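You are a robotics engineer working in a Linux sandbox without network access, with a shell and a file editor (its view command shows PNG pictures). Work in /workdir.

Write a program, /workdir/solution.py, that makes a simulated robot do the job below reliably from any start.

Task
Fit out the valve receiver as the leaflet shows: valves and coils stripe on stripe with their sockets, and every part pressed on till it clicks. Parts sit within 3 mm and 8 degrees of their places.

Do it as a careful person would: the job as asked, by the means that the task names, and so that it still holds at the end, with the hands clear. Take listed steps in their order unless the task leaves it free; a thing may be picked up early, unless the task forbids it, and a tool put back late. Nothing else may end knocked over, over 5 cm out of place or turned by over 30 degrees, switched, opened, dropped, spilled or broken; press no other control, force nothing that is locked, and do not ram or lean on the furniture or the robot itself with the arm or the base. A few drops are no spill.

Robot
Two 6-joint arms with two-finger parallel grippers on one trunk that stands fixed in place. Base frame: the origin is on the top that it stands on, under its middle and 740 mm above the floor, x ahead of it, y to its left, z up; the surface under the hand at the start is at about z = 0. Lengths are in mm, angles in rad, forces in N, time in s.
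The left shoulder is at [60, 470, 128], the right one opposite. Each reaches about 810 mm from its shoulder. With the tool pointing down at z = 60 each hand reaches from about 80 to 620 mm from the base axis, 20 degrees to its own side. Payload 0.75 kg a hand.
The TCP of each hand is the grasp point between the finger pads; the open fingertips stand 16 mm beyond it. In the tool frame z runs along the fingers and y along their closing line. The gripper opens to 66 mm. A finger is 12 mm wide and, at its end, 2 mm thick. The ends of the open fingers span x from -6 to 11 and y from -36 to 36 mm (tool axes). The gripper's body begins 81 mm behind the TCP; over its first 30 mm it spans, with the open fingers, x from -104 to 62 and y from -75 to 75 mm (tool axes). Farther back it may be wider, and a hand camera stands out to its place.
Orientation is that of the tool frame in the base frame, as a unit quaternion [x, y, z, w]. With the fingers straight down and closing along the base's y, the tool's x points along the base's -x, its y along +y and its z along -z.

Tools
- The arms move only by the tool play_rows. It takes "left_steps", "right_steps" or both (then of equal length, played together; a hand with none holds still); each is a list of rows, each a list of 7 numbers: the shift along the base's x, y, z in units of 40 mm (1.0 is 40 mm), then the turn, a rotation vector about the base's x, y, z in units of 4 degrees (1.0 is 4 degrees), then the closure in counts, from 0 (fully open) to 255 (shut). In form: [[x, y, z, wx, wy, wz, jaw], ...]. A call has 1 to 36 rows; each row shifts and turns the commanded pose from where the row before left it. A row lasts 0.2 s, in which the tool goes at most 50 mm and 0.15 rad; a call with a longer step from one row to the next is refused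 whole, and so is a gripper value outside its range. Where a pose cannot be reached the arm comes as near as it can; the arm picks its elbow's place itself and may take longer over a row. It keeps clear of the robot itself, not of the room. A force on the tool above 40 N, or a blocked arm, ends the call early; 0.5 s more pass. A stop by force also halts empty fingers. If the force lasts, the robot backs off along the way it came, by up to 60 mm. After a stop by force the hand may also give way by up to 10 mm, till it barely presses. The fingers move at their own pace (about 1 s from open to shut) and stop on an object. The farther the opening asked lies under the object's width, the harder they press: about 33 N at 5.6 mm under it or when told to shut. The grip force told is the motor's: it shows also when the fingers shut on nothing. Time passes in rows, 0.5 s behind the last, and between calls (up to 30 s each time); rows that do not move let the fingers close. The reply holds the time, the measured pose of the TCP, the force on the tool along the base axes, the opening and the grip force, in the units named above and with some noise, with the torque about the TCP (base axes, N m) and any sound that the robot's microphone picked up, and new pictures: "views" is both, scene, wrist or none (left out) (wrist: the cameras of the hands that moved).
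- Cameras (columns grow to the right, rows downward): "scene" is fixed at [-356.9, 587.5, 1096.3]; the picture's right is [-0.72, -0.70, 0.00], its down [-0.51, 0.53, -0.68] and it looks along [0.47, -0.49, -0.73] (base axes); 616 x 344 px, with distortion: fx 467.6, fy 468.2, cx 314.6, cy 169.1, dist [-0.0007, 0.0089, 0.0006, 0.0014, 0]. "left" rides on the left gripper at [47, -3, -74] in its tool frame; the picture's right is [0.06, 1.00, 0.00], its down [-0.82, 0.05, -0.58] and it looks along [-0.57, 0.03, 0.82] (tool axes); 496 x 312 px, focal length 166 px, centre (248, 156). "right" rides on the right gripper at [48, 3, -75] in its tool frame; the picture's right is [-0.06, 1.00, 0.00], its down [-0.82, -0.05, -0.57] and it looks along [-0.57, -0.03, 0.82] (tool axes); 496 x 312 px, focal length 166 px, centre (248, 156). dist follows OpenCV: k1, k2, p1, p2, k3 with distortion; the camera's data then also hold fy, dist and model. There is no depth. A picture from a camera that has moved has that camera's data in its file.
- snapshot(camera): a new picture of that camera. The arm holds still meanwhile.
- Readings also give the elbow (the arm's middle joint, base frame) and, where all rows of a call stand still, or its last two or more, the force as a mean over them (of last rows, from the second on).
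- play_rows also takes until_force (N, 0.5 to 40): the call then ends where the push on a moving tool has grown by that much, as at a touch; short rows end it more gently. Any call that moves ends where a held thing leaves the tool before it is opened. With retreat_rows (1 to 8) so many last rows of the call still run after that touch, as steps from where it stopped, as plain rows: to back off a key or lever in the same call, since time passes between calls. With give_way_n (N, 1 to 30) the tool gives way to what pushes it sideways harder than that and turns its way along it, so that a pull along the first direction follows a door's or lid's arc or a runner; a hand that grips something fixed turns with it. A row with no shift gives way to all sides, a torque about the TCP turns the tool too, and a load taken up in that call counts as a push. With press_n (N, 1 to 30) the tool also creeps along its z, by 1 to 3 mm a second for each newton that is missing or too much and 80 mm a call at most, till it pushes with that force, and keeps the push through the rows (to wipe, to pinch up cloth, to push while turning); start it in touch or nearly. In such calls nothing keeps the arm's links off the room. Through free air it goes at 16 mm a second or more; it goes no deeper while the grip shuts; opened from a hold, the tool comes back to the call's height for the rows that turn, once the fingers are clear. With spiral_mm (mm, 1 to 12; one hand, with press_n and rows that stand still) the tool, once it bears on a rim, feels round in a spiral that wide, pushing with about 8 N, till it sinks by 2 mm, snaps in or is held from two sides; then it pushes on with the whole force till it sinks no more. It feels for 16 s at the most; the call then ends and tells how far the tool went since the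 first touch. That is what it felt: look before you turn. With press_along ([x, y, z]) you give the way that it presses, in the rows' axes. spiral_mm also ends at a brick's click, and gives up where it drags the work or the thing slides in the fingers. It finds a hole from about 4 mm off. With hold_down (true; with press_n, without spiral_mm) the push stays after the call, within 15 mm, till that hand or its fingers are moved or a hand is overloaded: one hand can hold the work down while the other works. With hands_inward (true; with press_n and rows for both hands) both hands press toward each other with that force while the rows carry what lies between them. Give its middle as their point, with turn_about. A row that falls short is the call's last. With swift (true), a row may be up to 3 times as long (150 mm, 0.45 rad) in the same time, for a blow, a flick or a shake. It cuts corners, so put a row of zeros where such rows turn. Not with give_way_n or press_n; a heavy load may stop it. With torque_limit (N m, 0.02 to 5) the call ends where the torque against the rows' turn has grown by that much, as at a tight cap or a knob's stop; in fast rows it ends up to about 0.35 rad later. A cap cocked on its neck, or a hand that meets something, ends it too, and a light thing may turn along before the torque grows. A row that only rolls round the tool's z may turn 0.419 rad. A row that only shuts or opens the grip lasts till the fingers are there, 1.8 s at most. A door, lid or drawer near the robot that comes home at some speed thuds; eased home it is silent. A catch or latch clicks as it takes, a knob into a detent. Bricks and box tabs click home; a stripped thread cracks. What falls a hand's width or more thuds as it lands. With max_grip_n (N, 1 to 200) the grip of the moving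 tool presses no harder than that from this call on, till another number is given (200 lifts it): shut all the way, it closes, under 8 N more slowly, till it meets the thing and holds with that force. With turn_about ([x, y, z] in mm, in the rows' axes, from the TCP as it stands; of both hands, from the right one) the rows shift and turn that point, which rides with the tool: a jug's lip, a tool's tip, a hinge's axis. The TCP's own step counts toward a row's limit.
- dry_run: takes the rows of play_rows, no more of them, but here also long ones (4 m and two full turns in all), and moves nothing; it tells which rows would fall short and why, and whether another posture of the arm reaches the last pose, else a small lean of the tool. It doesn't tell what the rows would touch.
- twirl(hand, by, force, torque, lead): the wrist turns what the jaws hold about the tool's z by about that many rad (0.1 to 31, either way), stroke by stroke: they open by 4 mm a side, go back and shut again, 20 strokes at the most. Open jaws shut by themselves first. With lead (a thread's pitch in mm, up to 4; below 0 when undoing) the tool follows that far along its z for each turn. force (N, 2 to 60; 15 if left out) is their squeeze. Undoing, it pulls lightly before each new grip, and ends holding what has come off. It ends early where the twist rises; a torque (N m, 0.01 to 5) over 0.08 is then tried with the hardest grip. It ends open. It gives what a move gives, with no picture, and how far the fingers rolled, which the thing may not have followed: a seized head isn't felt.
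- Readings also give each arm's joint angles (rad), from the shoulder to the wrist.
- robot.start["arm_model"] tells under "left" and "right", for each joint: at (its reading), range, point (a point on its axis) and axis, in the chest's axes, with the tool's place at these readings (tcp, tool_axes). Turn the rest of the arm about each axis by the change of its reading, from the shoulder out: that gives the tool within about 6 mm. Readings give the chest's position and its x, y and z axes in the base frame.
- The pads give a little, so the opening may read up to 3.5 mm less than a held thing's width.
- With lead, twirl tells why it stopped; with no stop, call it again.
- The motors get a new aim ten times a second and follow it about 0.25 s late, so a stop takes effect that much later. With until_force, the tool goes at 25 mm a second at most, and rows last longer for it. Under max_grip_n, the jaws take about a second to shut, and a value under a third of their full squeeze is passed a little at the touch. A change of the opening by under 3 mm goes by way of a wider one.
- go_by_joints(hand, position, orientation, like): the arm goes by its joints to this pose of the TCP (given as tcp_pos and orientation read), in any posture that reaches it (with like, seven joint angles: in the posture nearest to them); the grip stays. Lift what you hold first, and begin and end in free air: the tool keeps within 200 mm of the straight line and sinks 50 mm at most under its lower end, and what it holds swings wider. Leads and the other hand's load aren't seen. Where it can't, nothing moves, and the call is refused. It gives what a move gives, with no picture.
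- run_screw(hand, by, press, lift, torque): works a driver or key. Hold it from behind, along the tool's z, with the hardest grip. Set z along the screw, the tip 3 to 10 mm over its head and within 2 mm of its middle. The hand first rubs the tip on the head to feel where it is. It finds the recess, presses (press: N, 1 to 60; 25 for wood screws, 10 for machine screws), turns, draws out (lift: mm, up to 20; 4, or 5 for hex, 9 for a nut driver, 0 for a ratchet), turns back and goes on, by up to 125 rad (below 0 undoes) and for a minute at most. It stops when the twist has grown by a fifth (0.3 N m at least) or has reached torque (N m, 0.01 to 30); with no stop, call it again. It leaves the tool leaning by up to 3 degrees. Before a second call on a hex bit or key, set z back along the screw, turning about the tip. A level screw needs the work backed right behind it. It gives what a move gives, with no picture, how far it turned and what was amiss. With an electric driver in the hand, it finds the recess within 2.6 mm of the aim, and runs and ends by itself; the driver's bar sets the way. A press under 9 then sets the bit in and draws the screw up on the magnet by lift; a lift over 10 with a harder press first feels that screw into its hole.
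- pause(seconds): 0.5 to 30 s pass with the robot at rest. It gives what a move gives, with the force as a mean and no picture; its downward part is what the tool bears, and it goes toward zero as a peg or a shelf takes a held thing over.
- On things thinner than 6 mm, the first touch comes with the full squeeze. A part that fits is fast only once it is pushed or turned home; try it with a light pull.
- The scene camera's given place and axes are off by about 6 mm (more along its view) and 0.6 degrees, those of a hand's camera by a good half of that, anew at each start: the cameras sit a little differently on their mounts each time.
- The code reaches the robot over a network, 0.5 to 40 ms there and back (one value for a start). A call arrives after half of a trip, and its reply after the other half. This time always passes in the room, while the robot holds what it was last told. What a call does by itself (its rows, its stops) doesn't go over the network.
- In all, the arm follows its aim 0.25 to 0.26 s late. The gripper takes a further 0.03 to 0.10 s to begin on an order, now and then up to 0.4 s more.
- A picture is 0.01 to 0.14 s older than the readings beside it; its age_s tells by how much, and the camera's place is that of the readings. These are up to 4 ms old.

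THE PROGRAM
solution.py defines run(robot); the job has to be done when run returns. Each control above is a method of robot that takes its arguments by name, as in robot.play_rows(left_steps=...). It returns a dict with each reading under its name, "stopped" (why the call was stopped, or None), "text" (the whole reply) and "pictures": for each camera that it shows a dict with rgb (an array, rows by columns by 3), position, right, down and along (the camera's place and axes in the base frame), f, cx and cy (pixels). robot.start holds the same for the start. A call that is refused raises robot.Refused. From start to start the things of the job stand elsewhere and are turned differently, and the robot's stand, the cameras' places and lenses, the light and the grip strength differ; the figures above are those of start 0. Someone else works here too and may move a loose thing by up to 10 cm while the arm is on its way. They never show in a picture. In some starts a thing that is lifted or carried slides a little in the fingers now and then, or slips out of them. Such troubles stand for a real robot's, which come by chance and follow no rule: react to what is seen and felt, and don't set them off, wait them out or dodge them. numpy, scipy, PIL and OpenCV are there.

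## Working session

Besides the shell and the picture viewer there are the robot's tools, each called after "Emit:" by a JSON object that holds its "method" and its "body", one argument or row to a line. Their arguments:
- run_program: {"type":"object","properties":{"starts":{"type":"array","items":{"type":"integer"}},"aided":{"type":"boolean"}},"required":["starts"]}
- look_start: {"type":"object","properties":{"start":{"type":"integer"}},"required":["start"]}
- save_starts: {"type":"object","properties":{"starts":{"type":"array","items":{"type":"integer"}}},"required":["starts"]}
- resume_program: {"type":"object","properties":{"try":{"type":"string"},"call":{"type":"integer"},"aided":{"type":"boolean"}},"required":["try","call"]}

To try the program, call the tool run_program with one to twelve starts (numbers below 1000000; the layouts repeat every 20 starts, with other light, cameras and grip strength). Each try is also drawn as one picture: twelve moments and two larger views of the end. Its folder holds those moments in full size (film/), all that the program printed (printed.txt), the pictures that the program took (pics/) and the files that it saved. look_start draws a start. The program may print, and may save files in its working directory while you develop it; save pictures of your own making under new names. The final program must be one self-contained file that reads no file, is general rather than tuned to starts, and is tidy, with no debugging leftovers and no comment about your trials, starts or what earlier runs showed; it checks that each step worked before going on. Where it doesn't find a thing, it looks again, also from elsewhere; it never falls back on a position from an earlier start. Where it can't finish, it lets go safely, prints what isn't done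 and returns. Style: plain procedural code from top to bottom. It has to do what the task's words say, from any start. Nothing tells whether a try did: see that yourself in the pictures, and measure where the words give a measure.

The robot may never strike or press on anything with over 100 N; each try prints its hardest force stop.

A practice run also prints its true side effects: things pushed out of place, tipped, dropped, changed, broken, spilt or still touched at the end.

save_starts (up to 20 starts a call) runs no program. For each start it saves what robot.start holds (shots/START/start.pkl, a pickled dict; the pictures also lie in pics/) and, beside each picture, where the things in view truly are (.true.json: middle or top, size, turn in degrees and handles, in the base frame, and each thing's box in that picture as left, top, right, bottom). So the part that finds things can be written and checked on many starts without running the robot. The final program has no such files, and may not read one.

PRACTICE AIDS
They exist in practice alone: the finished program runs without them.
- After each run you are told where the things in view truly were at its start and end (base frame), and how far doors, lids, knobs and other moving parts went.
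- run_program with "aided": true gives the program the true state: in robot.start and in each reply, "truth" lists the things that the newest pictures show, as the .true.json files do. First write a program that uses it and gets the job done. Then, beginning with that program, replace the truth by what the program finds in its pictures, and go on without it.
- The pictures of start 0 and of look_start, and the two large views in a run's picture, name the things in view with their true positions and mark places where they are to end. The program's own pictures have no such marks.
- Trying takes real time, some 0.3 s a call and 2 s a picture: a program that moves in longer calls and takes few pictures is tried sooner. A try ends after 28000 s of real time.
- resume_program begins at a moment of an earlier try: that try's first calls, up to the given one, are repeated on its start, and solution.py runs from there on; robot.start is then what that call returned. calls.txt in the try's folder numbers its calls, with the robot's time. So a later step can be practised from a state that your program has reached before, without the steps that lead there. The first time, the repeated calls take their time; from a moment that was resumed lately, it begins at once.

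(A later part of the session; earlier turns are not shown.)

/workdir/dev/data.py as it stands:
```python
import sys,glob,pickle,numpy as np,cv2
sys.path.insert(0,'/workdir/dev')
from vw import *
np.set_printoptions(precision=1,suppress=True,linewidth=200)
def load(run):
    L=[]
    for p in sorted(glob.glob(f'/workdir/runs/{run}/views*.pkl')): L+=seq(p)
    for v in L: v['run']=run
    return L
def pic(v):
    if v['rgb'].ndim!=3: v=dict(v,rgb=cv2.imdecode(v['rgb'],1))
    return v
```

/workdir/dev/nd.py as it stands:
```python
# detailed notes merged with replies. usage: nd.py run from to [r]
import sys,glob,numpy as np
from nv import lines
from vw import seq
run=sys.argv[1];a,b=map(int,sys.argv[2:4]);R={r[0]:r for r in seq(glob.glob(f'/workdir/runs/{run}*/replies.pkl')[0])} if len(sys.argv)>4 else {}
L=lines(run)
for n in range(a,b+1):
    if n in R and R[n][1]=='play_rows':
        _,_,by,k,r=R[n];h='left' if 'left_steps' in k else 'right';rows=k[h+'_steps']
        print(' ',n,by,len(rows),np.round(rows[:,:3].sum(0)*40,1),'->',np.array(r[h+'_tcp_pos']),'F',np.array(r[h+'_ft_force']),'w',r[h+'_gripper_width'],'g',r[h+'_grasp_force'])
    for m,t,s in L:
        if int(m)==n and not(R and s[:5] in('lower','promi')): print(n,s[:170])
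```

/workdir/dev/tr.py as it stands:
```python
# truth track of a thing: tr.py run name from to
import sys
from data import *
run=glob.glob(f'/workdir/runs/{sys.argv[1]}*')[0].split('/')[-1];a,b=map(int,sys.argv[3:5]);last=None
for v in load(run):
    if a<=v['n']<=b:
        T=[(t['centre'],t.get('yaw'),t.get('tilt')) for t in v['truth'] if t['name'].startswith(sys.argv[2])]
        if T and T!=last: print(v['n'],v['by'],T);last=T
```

```bash
cd /workdir; cd dev; cat nv.py; python3 nv.py 021_start48 | cut -c1-260 | head -120
```

```text
# condensed notes: one line per move. usage: nv.py 017_start41 [from to]
import sys,re,glob
def lines(run): return [l.rstrip('\n').split(' ',2) for l in open(glob.glob(f'/workdir/runs/{run}*/notes.txt')[0]) if l[0].isdigit()]
if __name__=='__main__':
  L=lines(sys.argv[1]);a,b=(map(int,sys.argv[2:4]) if len(sys.argv)>2 else(0,1e9));out=''
  for n,t,s in L:
    if not a<=int(n)<=b: continue
    w=s.split();k=w[0]
    if k=='choice': m=re.match(r'choice (.*) ([\d.]+) (left|right)',s);out+=f'\n{n} {m[1][:7]} {float(m[2]):.0f}{m[3][0]}:'
    elif k=='STEP': out+=' #'+w[1]
    elif k in('early','make'): out+=' #'+k
    elif k=='LOST': out+=f'\n{n} {s}'
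    elif k=='picked': out+=f' P{n}('+' '.join(re.findall(r'\] (-?[\d.]+) [\d.]+\]',s))+')'
    elif k=='promise': out+=' '+w[1].lstrip('0') if float(w[1])<.55 else ' .'
    elif k=='pick': out+=' o'+w[2][:-3]
    elif k=='swoop': out+='s'
    elif k=='lower': out+='l'
    elif k=='rub': out+='r'
    elif k=='push': out+='p'
    elif k=='shut': out+=f' shut{float(w[1])-float(w[3]):+.0f}'
    elif k=='share': out+=' g'+w[1].lstrip('0') if float(w[1])<.45 else ' g'
    elif k=='target': out+=f' |{n} '+('FIT' if w[2]=='True' else 'ring' if w[5] in('9.3]','11.0]') else 'flat' if s.endswith('1.00]') and float(w[1])<999 else 'lay')+f'{float(w[1]):.0f}'
    elif k=='line': out+=' ' if w[-1]=='True' else ' NOTFREE'
    elif k=='down': out+=' down'
    elif k=='loose': out+='~'
    elif k=='opened': out+='O'
    elif k=='lift': out+='^'
    elif k=='no': out+=' NOROUTE'+','.join(w[2:5])
    elif k in('short','BOARD'): out+=' '+k.upper()
    elif k=='left': out+=' left'+s[5:s.index(']')+1]
    elif k=='!!': out+='!' if s.endswith('None snap') else ' !!'+s[13:60]
  print(out)
 P49(0.93 0.89 0.88 0.84 0.83 0.80 0.79 0.74 0.90 0.85 0.88 0.66) #0
49 small v 11r: . . o60ssl shut-2^
62 LOST small valve [228.5 -146.7 0.6] P76(0.57) P81(0.57)
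81 small v 17r: .50 .50 o60
86 small v 18r: .25
88 LOST small valve [231.0 -149.3 20.8] P102(0.60) P107(0.54) P113(0.55)
113 small v 17r: .47 .47 o46ssl shut-1^ g |124 lay27 g sll down
131 small v 13r: . . o60ssl shut-3^ g |143 ring13 g ssllll down
153 small v 3r: . . o62ssl shut-1^ g |165 FIT4 g ssslllllp!pO . left[-0.5 -0.5 0.1] #1
181 small v 17r: . . o60sl shut-2^ g |191 ring14 g ssllll down
201 small v 3r: .
204 small v 4r: . . o62sll shut-2^ g |215 FIT4 g slllll!pO . left[-0.4 -0.0 0.1] #2
228 screeni 1l: . . o66ssll shut-3^^ g |242 FIT1 g sssllllllllll!pO . left[1.4 -1.0 0.1] #3
262 screeni 1r: . . o66ssl shut-4^ g |274 FIT2 g ssslllllllllll!pO . left[-0.6 -0.5 -1.6] #4
296 red coi 10r: .
298 red coi 9r: .
300 red coi 11r: .
303 red coi 11r: .
306 red coi 12l: .
309 red coi 11r: . . o65ssl shut-1^ g |321 ring19 g sllll down
330 red coi 10r: . . o65ssl shut-2^ g |341 FIT13 g sslllpp!pO . left[-0.4 -0.0 0.1] #5
356 green c 15r: . . o48ssl shut-2^ g |367 ring11 g slllll down
377 green c 2r: . .48 o65sll shut-0^ g |388 FIT2 g sllp!pO . left[1.4 0.3 -2.2] #6
399 tall va 23r: . .53 o41ssll shut+2^^ g |412 ring12 g sllll down
421 tall va 4r: .48
423 tall va 10r: . . o66sll shut+2^ !!stopped in row 2 (right hand): the held thing l
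437 LOST tall valve [356.7 -258.5 56.0] P449(0.42) P459(0.34) P464(0.34) P469(0.34) P503(0.40) P514(0.39) P525(0.41) P535(0.35) P569(0.40) P579(0.42) P590(0.38) P601(0.37) P635(0.40) P645(0.42) P656(0.39) P667(0.37) #7
667 black m 16r: .08
669 LOST black metal valve [284.7 -327.1 23.6] P680(0.84)
680 black m 23r: . . o33slll shut-2^ g |692 ring12 g slllrrr g ssllll down
711 black m 2r: .
714 black m 2r: .
716 black m 4r: . . o65ssl shut-1^ g |728 FIT3 g sllll!pO . left[-0.1 0.0 0.1] #8
742 yellow  12r: . . o54sll shut-0^ g |754 FIT5 g slllrr!rO . left[-0.1 -0.3 -1.0] #9
768 blue cr 9r: . . o52ssll shut-0^ g |780 FIT6 g slll!pO . left[1.6 -0.5 -0.7] #10
792 fluted  1l: . . o62sll shut-2^ g |804 FIT1 g ssllllpp!pO . left[0.3 -0.7 -0.2] #11
820 fluted  2r: . . o62ssll shut-2^^ g |834 FIT2 g sslllpp!pO . left[1.3 -0.2 -2.3]
```

```bash
cd /workdir/dev; python3 nv.py 021_start49 | cut -c1-260 | head -60;  python3 nv.py 021_start50 | cut -c1-260 | head -60
```

```text
 P49(0.93 0.91 0.85 0.83 0.82 0.73 0.70 0.24 0.90 0.85 0.71 0.65) P55(0.60) #0
55 small v 13l: . . o46sl shut-2^ g |65 ring12 g sssllll down
76 small v 1l: . . o62ssl shut-1^ g |88 FIT1 g sllpp!pO . left[-0.3 -0.0 0.1] #1
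101 small v 52r: . . o53ss shut-1^ g |112 lay30 g slll down
120 small v 15r: . . o60sll shut-2^ g |131 ring15 g ssllll down
141 small v 5r: . . o62ssl shut-3^ g |153 FIT5 g sslllp!pO . left[-0.3 -0.1 0.1] #2
166 screeni 5l: . .53 o66ss shut-4^ g |177 FIT2 g sslllllllllll!pO . left[1.1 -0.9 0.1] #3
197 screeni 13r: . . o66ss shut-1^ g |208 FIT3 g ssllllllllll!pO . left[-0.6 -0.6 -1.3] #4
228 red coi 29r: . . o66sll shut+1^ g |239 ring21 g ssllll down
249 red coi 14r: . . o65ssl shut+1^ g |261 ring20 g ssllll down
272 red coi 11r: .
275 red coi 14r: . . o65ssl shut-1^ g |286 ring19 g sssllll down
297 red coi 10r: .
300 red coi 11r: .
302 red coi 18r: . . o65ssll shut-1^ g |314 ring18 g slllll down
324 red coi 9r: .54 . o65ssl shut-2^ g |335 FIT9 g ssllllp!pO . left[-1.7 -0.3 0.1] #5
349 green c 18r: .36
351 LOST green coil [394.4 -270.6 23.4] P363(0.72)
363 green c 18r: .33 .38 o62ssl shut-1^ g |374 ring10 g ssllll down
384 green c 2r: -0.08
386 LOST green coil [360.8 -323.9 51.0] P398(0.79)
398 green c 16r: . . o48ssl shut-1^ g |409 ring11 g sllll down
418 green c 2r: .49 .45 o65ssl shut-1^ g |429 FIT2 g sllllp!pO . left[-0.2 -0.2 0.1] #6
443 tall va 13r: . .54 o61sll shut+5
453 tall va 16r: . . o66ssll shut-2^ g |465 ring13 g sllll down
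474 tall va 3r: .43
477 tall va 3r: . .52 o66ssl shut-0^ g |488 FIT3 g sllll!pO . left[-0.8 -0.3 0.1] #7
501 black m 4r: .
503 black m 6r: . . o65sll shut-2^ g |514 FIT5 g sllll!pO . left[-0.8 -0.4 0.1] #8
526 yellow  9r: . . o40ssl shut-1^ g.41 |537 FIT5 g NOTFREE g |541 lay16 g sll down
549 yellow  2r: . . o52sll shut-0^ g |560 FIT2 g ssll!pO . left[1.1 -0.2 -0.7] #9
572 LOST blue crystal [198.3 23.2 6.5] P585(0.82)
585 LOST blue crystal [197.3 23.2 9.3] P598(0.81)
598 blue cr 7l: . . o52sll #10
606 fluted  1l: . . o62ssl shut-2^^ g |618 FIT1 g ssllllp!pO . left[0.3 -0.5 -0.0] #11
633 fluted  1r: . . o62ssl shut-3^ g |645 FIT2 g sslllpp!pO . left[1.4 -0.0 -2.0]
 P49(0.88 0.81 0.79 0.74 0.68 0.67 0.61 0.58 0.78 0.61 0.68 0.53) P63(0.81 0.69 0.66 0.72 0.54) P68(0.69) #early
68 screeni 10r: . . o66ssll shut-4^^ g |81 flat10 g slll down #0
89 small v 26l: . . o60sll shut-2^ g |101 lay26 g sll down
108 small v 13l: . . o60sll shut-2^ g |119 ring14 g sllll down
128 small v 2l: .
131 small v 2l: . . o48ssl shut-1^ g |142 FIT1 g sslllp!pO . left[-0.6 -0.1 0.1] #1
156 small v 37l: . . o48ssl shut-1^ g |167 lay28 g ssll down
175 small v 12r: . . o60sll shut-3^ g |187 ring12 g ssllll down
197 small v 2r: .48
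200 small v 3r: .
203 small v 2r: .
205 small v 3r: . . o62ssl shut-1^ g |216 FIT3 g sssslll!pO . left[-0.5 0.3 0.1] #2
232 screeni 2l: . . o66ssl shut-4^^ g |245 FIT2 g ssllllllllll!pO . left[1.0 -1.4 -0.1] #3
265 screeni 1r: . . o66ssll shut-4^^ g |279 FIT2 g sllllllllll!pO . left[-0.2 -0.2 -1.1] #4
297 red coi 25l: . . o48ssl shut-0^ g |309 lay34 g slll down
317 red coi 19l: .49 .
321 red coi 22r: .40 . o62ssssll shut-1^^ g |337 ring19 !!stopped in row 10 (right hand): the held thing 
341 LOST red coil [192.9 229.8 12.9] P355(0.30) P360(0.31) P366(0.31) P371(0.31) P406(0.27) P411(0.77)
411 red coi 37r: . . o62sll shut-1^ g |422 lay34 g slll down
430 red coi 19r: . . o62sll shut-1^ g |441 ring19 g ssllll down
451 red coi 10r: . . o65sll shut-0^ g |463 FIT12 g ssslll!pO . left[-1.2 -0.1 0.1] #5
477 green c 11r: . . o37ssll shut-1^ g.41 |489 FIT7 g sllll!pO . left[1.1 -1.1 0.8] #6
502 tall va 20r: . . o65ssll shut+0^ g.34 |514 ring13 g.41 sslllll down
525 tall va 4r: .43
528 tall va 6r: .54
530 tall va 4r: .46
533 tall va 7r: . . o66ssl shut-1^ g |545 FIT7 g sslllll!pO . left[-0.6 -0.0 0.1] #7
560 black m 10r: .
562 black m 10r: .
565 black m 4r: .
567 black m 5r: .52
570 black m 9r: .
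573 black m 5r: .
576 black m 10r: .
578 black m 6r: .
580 black m 11r: .
582 black m 4r: .
585 black m 9r: .
587 black m 8r: .
590 black m 9r: .
592 black m 4r: .
594 black m 9r: .
596 black m 8r: .
599 black m 10r: .
601 black m 9r: .
604 black m 4r: .
607 black m 10r: .
610 black m 7r: .
613 black m 5r: .47
616 black m 9r: .
619 black m 10r: . #8
622 yellow  16r: . . o54sll shut-0^ g |633 lay18 g sll down
640 yellow  2r: . . o52slll shut-1^ g |652 FIT2 g slll!pO . left[0.4 -0.0 0.0] #9
664 blue cr 4r: . . o38ssl shut-1^ g |675 FIT4 g ssll!pO . left[0.4 0.6 -0.1] #10
687 fluted  0l: . . o62sssll shut-1^^ g |702 FIT1 g sllllpp!pO . left[0.5 -0.7 -0.1] #11
717 fluted  8l: . . o62ssll shut-3^ g |729 FIT7 g sslllll!pO . left[1.6 -1.5 -2.2]
```

```bash
cd /workdir; cat src/57_finding.py src/45_fitting.py
```

```text
# ---------------------------------------------------------------- finding the parts

LEVELS = np.array([4.0, 10, 16, 22, 29, 39, 52, 66, 80, 93, 108])
WORK_AREA, UNKNOWN_HEIGHT = np.array([300, 410]), 120.0


def fused(views, images, points):
    """For each point the weighted mean of what the views' images hold where they show it, and the sum of weights."""
    total, weights = 0, 0
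    for view, image in zip(views, images):
        pixels, worth = sight(view, points)
        total, weights = total + sample(image, pixels) * worth[..., None], weights + worth
    return total / (weights[..., None] + 0.4), weights


def floor_between(low, high):
    """A grid of points on the table, the board and the deck, with the board's edge smoothed to a ramp."""
    places = np.dstack(np.meshgrid(*[np.arange(a, b, PITCH) for a, b in zip(low, high)], indexing="ij"))
    heights = height_at(with_solids(np.zeros(MAP_SIZE, np.float32), world.receiver[:2]), places)
    ramped = cv2.GaussianBlur(np.minimum(heights, BOARD_TOP), (0, 0), 2.5)
    return np.dstack([places, np.where(heights > BOARD_TOP, heights, ramped)])


def clutter_depth(views, floor):
    """How deep each point of the floor lies within a wide stretch that is unseen or covered by something unknown."""
    strange, weights = fused(views, [view.strange[..., None] for view in views], floor + 8 * UP)
    covered = (strange[..., 0] * (weights + 0.4) >= 2.2 * weights) | (weights < 0.05)
    disc = cv2.getStructuringElement(cv2.MORPH_ELLIPSE, (17, 17))
    return cv2.distanceTransform(cv2.morphologyEx(np.uint8(covered), cv2.MORPH_OPEN, disc), cv2.DIST_L2, 3) * PITCH


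def colour_volume(views, floor):
    """For each shade of the palette, each level and each point of the floor, how much the views speak for it."""
    def images():
        for view in views:
            yield np.dstack([cv2.dilate(likeness(view.balanced, view.strange, shade), np.ones((1 + 2 * (vivid > 0.2),) * 2))
                             for shade, vivid in enumerate(VIVID)])

    volume = fused(views, images(), floor + LEVELS[:, None, None, None] * UP)[0]
    return np.pad(np.moveaxis(volume, -1, 0), [(0, 0), (0, 0), (20, 20), (20, 20)])


def attitudes(kind):
    """The ways in which a part may rest: its turn, and the height of its middle."""
    spins = rz(np.radians(HEADINGS))
    upright = [(spin, kind.length / 2) for spin in spins[:12 if kind.turn_step == 90 else 1]]
    return upright + [(spin @ rx(np.pi / 2), kind.lying) for spin in spins]


def merit_maps(kind, volume):
    """For each attitude and each point of the floor, how much the colours speak for a part of this kind."""
    maps = np.zeros((len(attitudes(kind)), *np.subtract(volume.shape[2:], 40)), np.float32)
    for merit, (rotation, height) in zip(maps, attitudes(kind)):
        merit -= 0.4 * (kind.length < 50 and height > 12)
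        for point, weight, shade in zip(*probes(kind, rotation)):
            i, j = np.rint(point[:2] / PITCH).astype(int) + 20
            layer = volume[shade, np.abs(LEVELS - height - point[2]).argmin(), i:i + len(merit), j:j + merit.shape[1]]
            merit += weight * (layer if weight > 0 else np.maximum(layer, 0))
    return maps


def best_views(views, point, count):
    worth = [sight(view, point + [[0, 0, 22], [15, 0, 22], [-15, 0, 22], [0, 15, 22], [0, -15, 22]])[1].mean()
             for view in views]
    return [views[i] for i in np.argsort(worth)[::-1][:count] if worth[i] > 0.3 * max(worth)]


def next_guess(kind, merits, floor):
    """A part in the best pose of the merit maps, which is taken out of them."""
    ways = attitudes(kind)
    way, i, j = np.unravel_index(merits.argmax(), merits.shape)
    rotation, height = ways[way]
    part = new_part(kind, pose(rotation, floor[i, j] + UP * height) @ shift(0, 0, -kind.length / 2))
    near = np.linalg.norm(floor - floor[i, j], axis=2) < 0.25 * kind.length + 6
    for merit, (other, _) in zip(merits, ways):
        merit[near] -= 9 if other[:, 2] @ rotation[:, 2] > 0.4 else 0.12
    return part


def likely_guesses(kind):
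    """Parts of this kind in the places that are made for it."""
    places = [(*place, height) for name, place, height in STEPS if name == kind.name]
    places += [(*ring, RING_FOOT) for ring in RINGS if kind.stripe]
    return [new_part(kind, world.board @ pose(rz(-np.pi / 2), place)) for place in places]


def try_guess(part, views):
    part.views = best_views(views, middle_of(part), 5)
    if part.views:
        part.pose, part.promise = judge(part, part.pose, part.views, (6, 4, 3, 2, 1.5))
    if part.promise > 0.35:
        part.pose, part.promise = best_fit(part, part.views, [(part.pose, part.promise)])


def overlapping(part, others):
    """Whether the part would be within one of the others; a can may stand over a seated valve."""
    others = [other for other in others if not (part.kind.pins == 0 and other.seated and other.kind.stripe)]
    axis = apply(part.pose, np.linspace(0.25, 0.85, 4)[:, None] * part.kind.length * UP)
    return distance([s for other in others for s in placed(other.pose, other.kind.hull)], axis).min() < 3


def pick_out(wanted, views, floor):
    """The likeliest part for each of the wanted kinds, the large ones first; they keep off the parts already known."""
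    volume, crowded, found = colour_volume(views, floor), clutter_depth(views, floor) > 8, []
    for narrowest, widest in ((31, 99), (25, 31), (0, 25)):
        missing = [name for name in wanted if narrowest < KINDS[name].widest + 9 * (KINDS[name].length > 50) <= widest]
        known, guesses = [part for part in world.parts + found if not part.hand], []
        taken = with_solids(cv2.dilate(world.heights, np.ones((7, 7))),
                            [s for part in known for s in placed(raised(part.pose, 30), part.kind.hull)])
        for name in dict.fromkeys(missing):
            merits = merit_maps(KINDS[name], volume)
            merits[:, crowded | (height_at(taken, floor) > floor[..., 2] + 22)] = -9
            guesses += [next_guess(KINDS[name], merits, floor) for _ in range(10 + 6 * missing.count(name))]
            guesses += [part for part in likely_guesses(KINDS[name]) if not overlapping(part, known)]
        for part in guesses:
            try_guess(part, views)
        for part in sorted(guesses, key=lambda guess: -guess.promise):
            if part.kind.name in missing and part.views and not overlapping(part, known):
                missing.remove(part.kind.name)
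                known.append(part)
                found.append(part)
                tell_ends(part, part.views, views)
    return found


def wary_terrain():
    """The terrain for travel while parts may stand anywhere."""
    ground = terrain()
    ground[..., 1:] = np.maximum(ground[..., 1:], UNKNOWN_HEIGHT)
    return ground


def survey(low, high, count, taken=()):
    """This many more views of the table between these corners."""
    ground = wary_terrain()
    points = table_points(ground, low, high, np.sqrt(np.prod(high - low) / 450))
    points[::5, 2] += 60
    return look_over(ground, points, count, list(taken))


def look_closer(parts, taken):
    """More views of these parts, and into the ends of those that are cans."""
    ends = np.array([apply(part.pose, UP * height) for part in parts for height in (0, part.kind.length)])
    facing = [sign * part.pose[:3, 2] if part.kind.pins == 0 and lies(part.pose) else UP
              for part in parts for sign in (-1, 1)]
    return look_over(wary_terrain(), ends + 3 * np.array(facing), min(len(parts) + 1, 6), taken, np.array(facing))


def take_in(views, low, high):
    """Adds the missing parts that the views show between these corners, looking again where they leave a doubt."""
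    floor = floor_between(low, high)
    for enough in (0.62, 0.56, 0.5, 0.42):
        found = pick_out(world.missing, views, floor)
        note("picked", [(p.kind.name, middle_of(p), p.promise, p.ends) for p in found])
        for part in found:
            if part.promise > enough and part.ends > enough - 0.47:
                world.parts.append(part)
                world.missing.remove(part.kind.name)
                for view in part.views if part.kind.stripe else ():
                    look_for_stripe(part, part.pose, view, surroundings(part))
        doubtful = [part for part in found if part.promise > 0.35 and not any(part is known for known in world.parts)]
        if not world.missing or enough < 0.45:
            return
        views = views + (look_closer(doubtful, views) if doubtful else [])
        if sum(part.promise > 0.5 for part in doubtful) < len(world.missing):
            views = views + survey(low, high, 2, views)


def work_area():
    return world.board[:2, 3] - WORK_AREA, world.board[:2, 3] + WORK_AREA


def search_everywhere():
    take_in(survey(*work_area(), 16), *work_area())


def find_lost():
    """Looks for each part that was not where it should be: first near there, then everywhere."""
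    for part in [part for part in world.parts if part.lost]:
        world.parts = [other for other in world.parts if other is not part]
        others, place, known = world.missing, middle_of(part), len(world.parts)
        note("LOST", part.kind.name, place)
        world.missing = [part.kind.name]
        take_in(survey(place[:2] - 140, place[:2] + 140, 5), place[:2] - 150, place[:2] + 150)
        if world.missing:
            search_everywhere()
        for found in world.parts[known:]:
            if np.linalg.norm(middle_of(found) - place) < 10:
                found.trusted, found.failures = True, part.failures
        world.missing += others


# ---------------------------------------------------------------- fitting parts to pictures

def frame_of(view, in_hand):
    return view.camera @ inverse(view.mount) if in_hand else np.eye(4)


def fit_solids(solids, start, views, others, stiffness, reaches, in_hand=False):
    """Lays the solids' edges on those of the views. Returns their pose and the share of edges found in each view."""
    m = start
    for reach in reaches:
        motions, matches = [], []
        for view in views:
            frame = frame_of(view, in_hand)
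            edges = model_edges(placed(frame @ m, solids), others, view.camera, view.mask, 2.0)
            matches.append(find_edges(view.image, project(view.camera, edges.points), edges, reach))
            motions.append(edge_motion(inverse(frame) @ view.camera, apply(inverse(frame), edges.points),
                                       edges.normals, m[:3, 3]))
        found, weight, _ = np.hstack(matches)
        step = robust_step(np.vstack(motions), found, weight, reach, stiffness, difference(m, start))[0]
        m = nudged(m, step)
    return m, np.array([weight @ np.exp(-(found - motion @ step) ** 2) / (showing.sum() + 10)
                        for motion, (found, weight, showing) in zip(motions, matches)])


def fit_part(part, start, views, others, springs, reaches, in_hand=False):
    """Fits the part from the pose start on. springs: how stiffly it is held there, in turn and in place."""
    kind, middle = part.kind, shift(0, 0, part.kind.length / 2)
    stiffness = np.diag(np.array(springs, float))
    stiffness[:3, :3] += 1e6 * (kind.turn_step < 90) * np.outer(start[:3, 2], start[:3, 2])
    solids = placed(inverse(middle) @ pose(rz(part.stripe)), kind.solids)
    m, shares = fit_solids(solids, start @ middle, views, others, stiffness, reaches, in_hand)
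    return m @ inverse(middle), shares


def stripe_seen(part):
    return part.evidence.max() > 0.35


def stripe_signs(part, m, view, others):
    """For each degree round the base of the part at m, how much the view speaks for or against a stripe there."""
    out = rz(np.radians(np.arange(360))) @ [0, -1, 0]
    points = apply(m, out * part.kind.stripe + np.array([18.5, 21, 23.5, 26])[:, None, None] * UP)
    to_camera, pixels = view.camera[:3, 3] - points, project(view.camera, points)
    far = np.linalg.norm(to_camera, axis=2)
    facing = (unit(to_camera) * (out @ m[:3, :3].T)).sum(2)
    depth = cast(others, view.camera[:3, 3], -unit(to_camera).reshape(-1, 3))[0].reshape(far.shape)
    seen = (facing > 0.1) & (sample(view.mask, pixels) < 0.5) & (depth > far - 3) & (to_camera @ view.camera[:3, 2] < 0)
    white = (sample(view.image, pixels).min(2) * seen).sum(0) / np.maximum(seen.sum(0), 1)
    seen, degrees = seen.sum(0) >= 2, np.arange(360)
    along, step = unit(pixels[3] - pixels[0]), np.roll(pixels[1], 1, 0) - pixels[1]
    scale = np.maximum(np.abs(along[:, 0] * step[:, 1] - along[:, 1] * step[:, 0]), 0.03)
    gap = np.minimum(6.5 + 1.7 / scale, 26).astype(int)
    flanks = [np.where(seen[k], white[k], np.nan) for k in ((degrees - gap) % 360, (degrees + gap) % 360)]
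    middle = np.mean([np.roll(white, k) for k in range(-5, 6)], 0)
    ridge = np.log((middle + 15) / (np.fmax(*flanks) + 15)) * np.where(np.isnan(sum(flanks)), 0.6, 1)
    usable = np.roll(seen, 6) & np.roll(seen, -6) & ~np.isnan(ridge)
    return np.where(usable, np.minimum(scale / 0.25, 1.2) ** 2 * (ridge.clip(0) - 0.42), 0)


def look_for_stripe(part, m, view, others):
    """Gathers what the view tells of the white stripe, and places the stripe where it is seen or may be hidden."""
    angles = np.radians(np.arange(360))
    part.evidence = part.evidence + stripe_signs(part, m, view, others)
    if stripe_seen(part):
        weights = np.maximum(part.evidence - 0.3 * part.evidence.max(), 0)
        weights *= np.abs(wrap(angles - angles[part.evidence.argmax()])) < 0.3
        part.stripe = np.angle(weights @ np.exp(1j * angles))
    else:
        part.stripe = angles[(np.exp(4 * np.cos(angles[:, None] - angles)) @ part.evidence).argmax()]


def surroundings(part):
    return world.receiver + TABLE + [s for other in world.parts if other is not part and not other.hand
                               for s in placed(other.pose, other.kind.solids)]


def middle_of(part):
    return apply(part.pose, UP * part.kind.length / 2)


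def lies(m):
    return np.abs(m[..., 2, 2]) < 0.6


def judge(part, start, views, reaches, level=False):
    """Fits the resting part to the views from start on; if level, it keeps its height and tilt. Returns its pose, and
    how well edges and colours agree."""
    springs = (1e6, 1e6, 60, 0.03, 0.03, 50) if level else (100, 100, 60, 0.03, 0.03, 0.15)
    m, shares = fit_part(part, start, views, surroundings(part), springs, reaches)
    return m, shares.sum() / (len(shares) + 0.2) + 0.2 * colour_merit(part.kind, m, views)


def levelled(kind, m):
    """The pose near m in which the part would stand, or a crystal lie, squarely on what is under it; or None."""
    axis, middle = m[:3, 1 if lies(m) else 2], apply(m, UP * kind.length / 2)
    under = 500 - cast(world.receiver + TABLE, np.r_[middle[:2], 500], -UP[None])[0][0]
    sunk = bool(kind.stripe) and min(abs(under - RING_TOP), abs(under - SOCKET_TOP)) < 0.3
    height = under + (kind.lying if lies(m) else kind.length / 2 - sunk * (RING_TOP - RING_FOOT))
    if abs(axis[2]) < 0.95 or abs(middle[2] - height) > 8 or lies(m) and kind.turn_step < 90:
        return None
    rotation = turn(np.cross(axis, UP) * np.sign(axis[2])) @ m[:3, :3]
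    return pose(rotation, (*middle[:2], height)) @ shift(0, 0, -kind.length / 2)


def best_fit(part, views, fits):
    """The best of these fits, or a level one near it unless that is clearly worse."""
    m, promise = max(fits, key=lambda fit: fit[1])
    starts = [start for start in (levelled(part.kind, m), levelled(part.kind, part.pose)) if start is not None]
    level = [judge(part, start, views, (6, 4, 3, 2, 1.5), True) for start in starts]
    return max(level + [(m, promise)], key=lambda fit: fit[1] + 0.07 * (fit[0] is not m))


def end_for_end(kind):
    return pose(ry(np.pi), UP * (kind.length + kind.pins))


def tell_ends(part, views, all_views):
    """Weighs what the views tell of which end of a lying part is which, and turns it round if they speak for that."""
    kind, options = part.kind, []
    if not lies(part.pose):
        part.ends = 1.0
        return
    for start in (part.pose, part.pose @ end_for_end(kind)):
        m, promise = judge(part, start, views, (4, 3, 2, 1.5))
        sign = mouth_sign if kind.pins == 0 else pin_sign if kind.turn_step == 90 else lambda *_: 0
        options.append((promise + 0.2 * sum(sign(m, view) for view in all_views), m, promise))
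    margin = part.ends + options[0][0] - options[1][0]
    _, part.pose, part.promise = options[int(margin < 0)]
    part.ends, part.evidence = abs(margin), part.evidence * (margin >= 0)


def see_part(part, view):
    """Refines the pose of a resting part by one more view. Tells whether the view shows it there."""
    m, promise = best_fit(part, [view], [judge(part, part.pose, [view], reaches)
                                         for reaches in ((4, 3, 2, 1.5), (10, 7, 5, 3, 2, 1.5))])
    note("promise", promise)
    if promise < 0.36:
        return False
    moved = np.linalg.norm(apply(m, UP * part.kind.length / 2) - middle_of(part))
    part.pose, part.views = m, [view] if moved > 4 else part.views[-2:] + [view]
    part.pose, part.promise = best_fit(part, part.views, [judge(part, m, part.views, (2, 1.5))])
    if part.ends < 0.4:
        tell_ends(part, [view], [view])
    if part.kind.stripe:
        part.evidence *= moved < (5 if lies(m) else 12)
        look_for_stripe(part, part.pose, view, surroundings(part))
    return True


def fit_grip(hand, start, view):
    """The held part's pose in the tool's frame, fitted from start on, and the share of its edges that the view shows.
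    A crystal's face tells little of its slant and its distance, so these are held more stiffly."""
    springs = (2000, 30, 600, 0.02, 0.3, 0.02) if hand.held.kind.turn_step < 90 else (2000, 6e4, 600, 6, 0.3, 6)
    m, shares = fit_part(hand.held, start, [view], surroundings(hand.held), springs, (8, 6, 4, 3, 2, 1.5), True)
    return m, shares[0]


def see_grip(hand, view):
    """Finds how the part lies in the fingers, where it may have swung, slid or stayed askew. Tells whether the view
    shows it."""
    part, fits = hand.held, []
    across = unit(np.cross(hand.grip[:3, 2], [0, 1, 0]))
    for swing, slip, skew in ((0, 0, 0), (0, 7, 0), (0, -7, 0), (0.25, 0, 0), (-0.25, 0, 0), (0, 0, 0.25),
                              (0, 0, -0.25), (0, 14, 0), (0, -14, 0), (0.5, 0, 0), (-0.5, 0, 0)):
        start = shift(*PAD) @ pose(ry(swing) @ turn(skew * across)) @ shift(*-PAD) @ hand.grip @ shift(0, 0, -slip)
        fits.append(fit_grip(hand, start, view))
        if fits[0][1] > 0.58:
            break
    else:
        if part.kind.turn_step == 90:
            fits.append(fit_grip(hand, hand.grip @ end_for_end(part.kind), view))
    m, share = max(fits, key=lambda fit: fit[1] + (0.05 if part.kind.turn_step < 90 else 0.12) * (fit is fits[0]))
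    note("share", share, fits[0][1])
    if share > 0.28:
        hand.grip = m
    if part.kind.stripe:
        part.evidence *= 0.3
        look_for_stripe(part, frame_of(view, True) @ hand.grip, view, surroundings(part))
    return share > 0.28
```

```bash
cd /workdir/dev; cat see.py | head -30; python3 nd.py 021_start50 556 600 | cut -c1-200 | head -70
```

```text
# crops with model edges: see.py run name n1,n2,.. [half] [plain]
import sys
from data import *
import sol as S
def true_pose(v,t):
    k=S.KINDS[t['name']];a=S.rz(np.radians(t['yaw']))@S.rx(np.radians(t['tilt']));return v['board']@S.shift(-374,64,0)@S.pose(a,np.array(t['centre'])-a[:,2]*k.length/2)
def runname(r): return glob.glob(f'/workdir/runs/{r}*')[0].split('/')[-1]
if __name__=='__main__':
  name=sys.argv[2];ims=[];lab=[];half=int(sys.argv[4]) if len(sys.argv)>4 else 50
  V={v['n']:v for v in load(runname(sys.argv[1]))}
  for n in map(int,sys.argv[3].split(',')):
    n=min(V,key=lambda k:abs(k-n));v=pic(V[n]);w=mkview(v)
    if v['held'] and v['held'][0].startswith(name): k=S.KINDS[v['held'][0]];m=v['camera']@S.inverse(v['mount'])@v['held'][1]
    else: nm,m=min([(p[0],p[1]) for p in v['parts'] if p[0].startswith(name)],key=lambda p:np.linalg.norm(p[1][:3,3]-v['tool'][:3,3]));k=S.KINDS[nm]
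    ims.append(draw(w,[] if len(sys.argv)>5 else [(S.placed(m,k.solids),[],(0,255,0))],S.apply(m,S.UP*k.length*.42),half,150/half));lab.append(f"{n} {v['by'][:18]} q{v['q']:.2f}")
  montage(ims,min(len(ims),5),'/workdir/v/a.png',1,lab)
557 opened [1.6 0.6 0.8] [snap]
560 promise 0.55
560 left [-0.6 -0.0 0.1] [0.0 0.0 -0.0]
560 STEP 7 black metal valve
560 choice black metal valve 10.00 right (549,-331,85 h164 l0 r0) 70.00
562 promise 0.57
562 seen [0.8 0.5 0.0] [0.0 0.0 -0.0] stripe 0.00 140.00 1.00
562 choice black metal valve 9.56 right (552,-335,85 h-120 l0 r0) 70.00
565 promise 0.82
565 seen [-1.0 0.2 -3.1] [-0.3 0.5 0.0] stripe -0.13 227.00 1.00
565 choice black metal valve 3.51 right (551,-330,30 h-29 l31 r0) 18.03
567 promise 0.75
567 seen [2.4 -0.8 0.8] [2.2 2.6 -0.0] stripe -0.13 16.00 1.00
567 choice black metal valve 4.81 right (558,-335,31 h120 l35 r1) 18.03
570 promise 0.52
570 seen [-3.8 4.5 -0.2] [-0.1 -3.0 -0.2] stripe -0.11 125.00 1.00
570 choice black metal valve 8.86 right (551,-331,71 h-120 l10 r-1) 57.07
573 promise 0.90
573 seen [0.4 -4.7 -3.8] [-1.0 -0.2 0.0] stripe -0.13 318.00 1.00
573 choice black metal valve 4.90 right (551,-334,29 h74 l22 r0) 19.22
576 promise 0.64
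576 seen [2.8 5.0 0.7] [-2.0 0.5 0.0] stripe -0.13 99.00 1.00
576 choice black metal valve 10.20 right (551,-324,80 h164 l0 r1) 70.00
578 promise 0.69
578 seen [-6.8 0.8 -0.5] [3.9 2.1 -0.1] stripe -0.49 198.00 1.00
578 choice black metal valve 5.98 right (548,-327,51 h-45 l28 r0) 42.03
580 promise 0.91
580 seen [7.3 -6.6 1.9] [-0.6 -0.4 0.0] stripe -0.49 115.00 1.00
580 choice black metal valve 10.60 right (556,-340,81 h-120 l0 r-3) 70.00
582 promise 0.74
582 seen [-3.6 0.1 -1.0] [-2.9 -1.5 0.1] stripe -0.60 296.00 1.00
582 choice black metal valve 4.40 right (551,-333,30 h44 l21 r0) 19.22
585 promise 0.69
585 seen [4.6 4.6 0.1] [-0.0 0.6 -0.0] stripe -0.60 87.00 1.00
585 choice black metal valve 9.49 right (553,-326,53 h164 l1 r0) 43.00
587 promise 0.66
587 seen [-3.5 -2.2 0.3] [0.4 -2.3 0.0] stripe -0.48 180.00 1.00
587 choice black metal valve 7.78 right (550,-329,81 h-60 l22 r0) 70.22
590 promise 0.94
590 seen [2.2 -3.1 -0.7] [1.9 2.1 0.0] stripe -0.48 127.00 1.00
590 choice black metal valve 9.34 right (553,-338,53 h-135 l0 r-1) 43.00
592 promise 0.77
592 seen [-2.1 1.7 0.7] [-1.1 -1.7 -0.0] stripe -0.54 282.00 1.00
592 choice black metal valve 4.23 right (551,-332,30 h29 l22 r0) 19.22
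594 promise 0.88
594 seen [2.8 2.4 1.0] [-1.7 3.4 0.0] stripe -0.54 35.00 1.00
594 choice black metal valve 9.02 right (559,-330,53 h104 l31 r2) 42.03
596 promise 0.74
596 seen [-1.9 -0.2 1.3] [-2.6 -4.0 0.2] stripe -0.54 178.00 1.00
596 choice black metal valve 7.92 right (551,-323,83 h-60 l25 r0) 70.22
599 promise 0.92
599 seen [0.9 -3.4 -1.7] [5.5 2.2 -0.0] stripe -0.54 95.00 1.00
599 choice black metal valve 10.00 right (552,-334,81 h164 l1 r-1) 70.00
```

```bash
cd /workdir/dev; python3 nd.py 021_start48 396 440 | cut -c1-220 | head -70; python3 tr.py 021_start48 "tall valve" 390 460 | head -30
```

```text
396 opened [0.1 -0.1 -0.9] [snap]
399 promise 0.69
399 left [1.4 0.3 -2.2] [0.2 -0.9 0.0]
399 STEP 6 tall valve
399 choice tall valve 22.68 right (493,-211,41 h94 l60 r-14) 93.28
401 promise 0.57
401 seen [1.7 -0.6 0.3] [-0.2 -0.1 -1.5] stripe 0.02 12.00 0.46
403 promise 0.53
403 seen [-1.8 0.2 0.8] [0.5 0.1 1.2] stripe 0.02 12.00 0.46
403 pick open 41.50 pose [489.6 -106.5 25.1] [0.05 -1.00 0.07]
404 swoop [-3.3 0.7 5.4] [0.1 0.8 0.1] 1.90
405 swoop [1.1 0.7 2.6] [-0.1 0.1 -0.0] 1.60
406 lower [1.4 0.5 1.5] 1.40
407 lower [1.3 0.5 -0.7] 0.30
408 shut 31.60 expected 29.50
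409 lift [-0.6 -1.2 3.9] -6.40
410 lift [3.5 2.1 21.8] -5.70
412    true held [-0.8 0.8 -0.4] -71.00 86
412 share 0.75 0.75
412 grip 0.35 31.60 [-37.9 0.7 104.0] [0.40 -0.01 -0.92] stripe 0.01 12.00
412 target 12.35 False [355.4 -261.9 11.0] [0.00 0.00 1.00]
414    true held [-0.5 -0.1 3.6] -119.00 1
414 share 0.75 0.75
414 grip 0.57 31.60 [-37.2 0.5 101.6] [0.40 -0.01 -0.92] stripe 0.00 12.00
414 line up (356,-255,119 h75 l-23 r0) True
415 swoop [-0.0 0.2 6.2] [0.2 0.1 0.1] 2.10
416 lower [-0.0 0.3 15.0] 0.00
417 lower [-0.3 -0.2 8.7] -1.00
418 lower [0.2 0.3 2.8] 0.10
419 lower [0.1 0.0 0.3] 0.00
419 down [0.1 0.0 0.3] [0.1 0.2 0.3] 0.00
421 choice tall valve 3.53 right (355,-264,45 h89 l32 r0) 19.03
423 promise 0.48
423 seen [-0.4 -2.0 -0.0] [0.0 -0.0 0.0] stripe 0.00 268.00 0.46
423 choice tall valve 9.80 right (354,-263,120 h-29 l22 r0) 93.22
426 promise 0.67
426 seen [-0.2 2.4 -0.0] [-0.0 0.0 -0.0] stripe 0.99 -90.85 0.46
428 promise 0.61
428 seen [-0.3 0.3 0.0] [-0.0 -0.0 -0.0] stripe 1.79 -90.61 0.46
428 pick open 66.00 pose [354.5 -261.4 11.0] [-0.00 0.00 1.00]
429 swoop [1.0 1.2 8.8] [-0.1 -0.0 0.3] 3.00
430 lower [0.4 1.1 2.1] -0.60
431 lower [0.5 1.1 0.1] -1.30
432 shut 31.70 expected 29.50
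433 lift [-3.1 -4.0 9.9] -6.80
434 !! play_rows stopped in row 2 (right hand): the held thing left the tool; the commanded pose is now the measured one None
435    true held [-1.3 -2.4 -61.6] -113.00 20
437 LOST tall valve [356.7 -258.5 56.0]
390 check_grip/press_home [([506.0, -148.0, 30.0], -87.0, 84)]
412 check_grip/pick_up [([515.0, -145.0, 173.0], -71.0, 86)]
414 check_grip/put_down [([368.0, -252.0, 116.0], -119.0, 1)]
423 still_there/move_part [([368.0, -250.0, 67.0], -120.0, 0)]
435 check_grip/pick_up [([369.0, -249.0, 72.0], -113.0, 20)]
```

```bash
cd /workdir/dev; python3 tr.py 021_start50 "black metal valve" 0 700 | head -4; python3 see.py 021_start50 black 562,565,567,570,573,576,578,580,582,585 60
```

```text
3 meet_receiver/<genexpr> [([544.0, -333.0, 42.0], 88.0, 0)]
```

View /workdir/v/a.png

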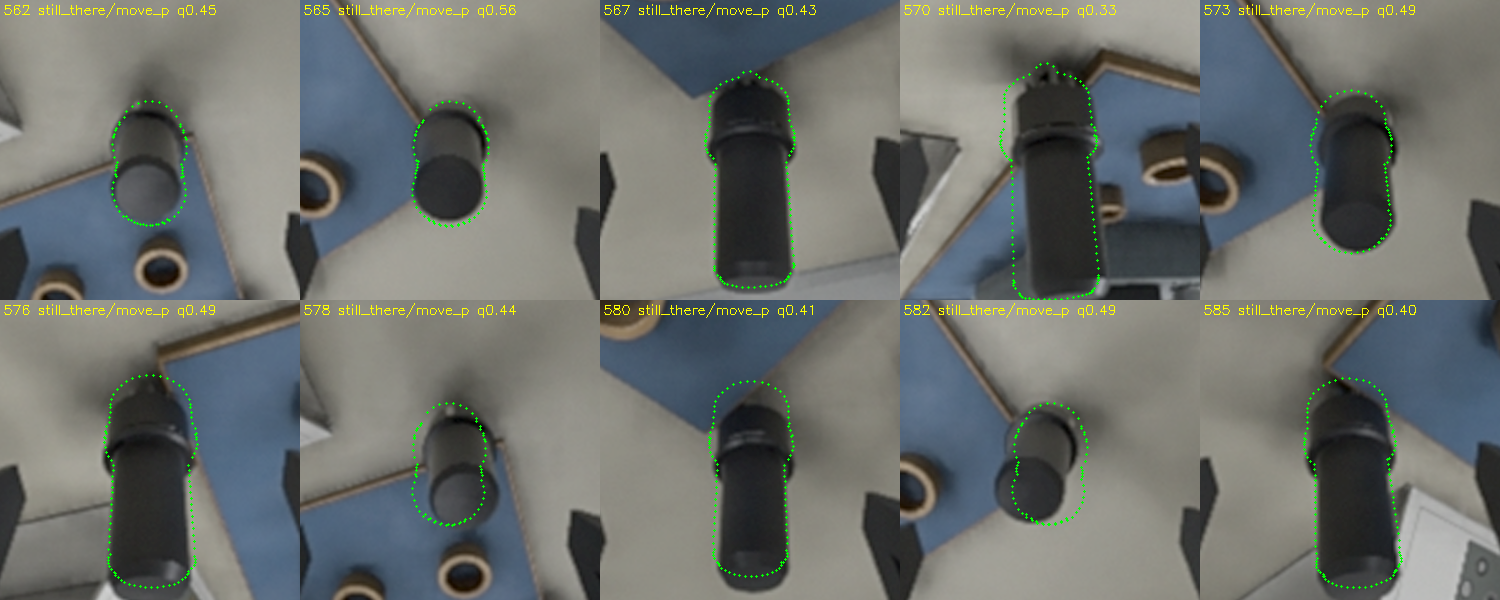

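```bash
cd /workdir/dev; python3 nd.py 021_start49 566 607 | cut -c1-220 | head -40; python3 tr.py 021_start49 "blue crystal" 0 700 | head -4; python3 nd.py 021_start49 226 345 | grep -E "choice|target|seen|grip " | cut -c1-200 | head -50; python3 see.py 021_start49 blue 600,602,585,598 40
```

```text
566 lower [0.4 0.4 3.4] -0.80
567 !! play_rows None snap
567 push [0.4 -0.8 -3.5] [-0.3 -0.3 -0.4] 5.50 [snap]
569 opened [1.0 -0.5 -0.0] [snap]
572 promise 0.80
572 left [1.1 -0.2 -0.7] [-0.4 -0.4 0.4]
572 STEP 9 blue crystal
572 LOST blue crystal [198.3 23.2 6.5]
585 picked [[blue crystal [197.3 23.2 9.3] 0.82 0.49]]
585 LOST blue crystal [197.3 23.2 9.3]
598 picked [[blue crystal [197.2 23.4 9.0] 0.81 0.53]]
598 choice blue crystal 7.30 left (190,9,20 h-102 l-28 r17) 23.80
600 promise 0.89
600 seen [-0.3 0.0 0.6] [-0.6 -8.5 1.0] stripe 0.00 0.00 0.53
602 promise 0.96
602 seen [0.1 0.1 0.3] [0.7 -3.7 0.7] stripe 0.00 0.00 0.53
602 pick open 52.00 pose [201.3 42.5 9.9] [-0.19 -0.98 -0.05]
603 swoop [0.5 1.4 8.2] [0.4 -0.3 0.3] 4
604 lower [0.3 1.2 8.0] 5.90
605 lower [0.1 1.0 7.9] 14.40
606 STEP 10 fluted knob
606 choice fluted knob 0.61 left (240,-43,32 h-29 l21 r0) 7.22
3 meet_receiver/<genexpr> [([203.0, 30.0, 10.0], -14.0, 90)]
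101 leave_seated/press_home [([203.0, 30.0, 10.0], -13.0, 90)]
252 still_there/move_part [([203.0, 30.0, 9.0], -13.0, 90)]
261 check_grip/pick_up [([203.0, 30.0, 9.0], -12.0, 90)]
228 choice red coil 29.20 right (295,-334,28 h122 l-36 r0) 32.86
230 seen [0.2 -0.1 -1.2] [-0.1 -0.0 0.1] stripe 0.00 357.00 0.34
232 seen [-0.2 0.1 1.0] [-0.6 -0.1 0.1] stripe 0.00 357.00 0.51
239 grip 0.58 28.70 [32.2 2.5 39.3] [-0.70 -0.06 -0.72] stripe 0.00 358.00
239 target 21.10 False [464.4 -256.8 11.0] [0.00 0.00 1.00]
241 grip 0.37 28.50 [32.2 2.7 40.4] [-0.69 -0.06 -0.72] stripe 0.00 359.00
249 choice red coil 14.20 right (463,-255,90 h-60 l22 r0) 63.22
252 seen [-0.9 -0.5 0.1] [0.0 -0.0 -0.0] stripe 0.00 359.00 0.51
254 seen [0.3 -0.7 -0.0] [0.0 -0.0 -0.0] stripe 0.00 303.00 0.51
261 grip 0.56 31.00 [28.0 -0.0 76.5] [-0.38 0.01 -0.93] stripe 0.00 289.00
261 target 19.53 False [464.4 -256.8 11.0] [0.00 0.00 1.00]
264 grip 0.43 31.00 [28.7 0.1 76.0] [-0.40 0.01 -0.92] stripe 0.13 279.00
272 choice red coil 10.69 right (462,-258,88 h44 l32 r0) 62.03
275 seen [0.7 -0.7 -1.8] [-0.1 0.1 -0.0] stripe 0.13 166.00 0.51
275 choice red coil 14.00 right (464,-256,88 h-60 l22 r0) 63.22
277 seen [-0.0 -0.1 0.0] [-0.0 -0.1 -0.0] stripe 0.13 166.00 0.51
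279 seen [0.1 0.5 -0.1] [0.3 -0.1 -0.0] stripe 0.13 333.00 0.51
286 grip 0.58 29.30 [29.0 0.0 73.8] [-0.37 0.00 -0.93] stripe 0.04 333.00
286 target 18.61 False [464.4 -256.8 11.0] [0.00 0.00 1.00]
288 grip 0.57 29.30 [28.9 0.2 73.5] [-0.36 -0.01 -0.93] stripe 0.01 335.00
297 choice red coil 10.06 right (465,-257,90 h135 l22 r0) 63.22
300 seen [1.3 -2.4 0.1] [-0.0 0.0 0.0] stripe 0.15 295.00 0.51
300 choice red coil 10.71 right (463,-261,88 h45 l31 r0) 62.03
302 seen [-1.4 1.8 -1.7] [0.3 0.1 0.0] stripe 0.17 97.00 0.51
302 choice red coil 18.27 right (464,-253,74 h90 l0 r0) 49.00
304 seen [0.0 0.0 0.1] [0.0 0.1 0.0] stripe 0.28 98.00 0.51
306 seen [-0.1 -0.1 -0.0] [-0.0 0.0 0.0] stripe 0.52 1.29 0.51
314 grip 0.44 28.60 [3.4 0.1 63.8] [-0.01 -0.00 -1.00] stripe 0.57 0.92
314 target 17.98 False [464.4 -256.8 11.0] [0.00 0.00 1.00]
316 grip 0.39 28.60 [3.5 0.0 63.8] [-0.02 -0.00 -1.00] stripe 0.62 1.32
324 choice red coil 9.46 right (465,-259,74 h105 l32 r0) 48.03
326 seen [0.2 -3.2 0.1] [0.0 0.0 0.0] stripe 1.34 0.94 0.51
328 seen [-0.4 2.3 -1.4] [0.3 -0.1 0.0] stripe 2.13 0.64 0.51
335 grip 0.48 27.60 [30.8 0.3 55.2] [-0.54 -0.01 -0.84] stripe 1.51 0.46
335 target 9.33 True [426.5 -20.5 61.0] [0.00 0.00 1.00]
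337 grip 0.55 27.60 [30.9 0.1 55.2] [-0.54 -0.00 -0.84] stripe 1.73 0.05Traceback (most recent call last):
  File "/workdir/dev/see.py", line 14, in <module>
    else: nm,m=min([(p[0],p[1]) for p in v['parts'] if p[0].startswith(name)],key=lambda p:np.linalg.norm(p[1][:3,3]-v['tool'][:3,3]));k=S.KINDS[nm]
               ~~~^^^^^^^^^^^^^^^^^^^^^^^^^^^^^^^^^^^^^^^^^^^^^^^^^^^^^^^^^^^^^^^^^^^^^^^^^^^^^^^^^^^^^^^^^^^^^^^^^^^^^^^^^^^^^^^^^^^^
ValueError: min() iterable argument is empty
```

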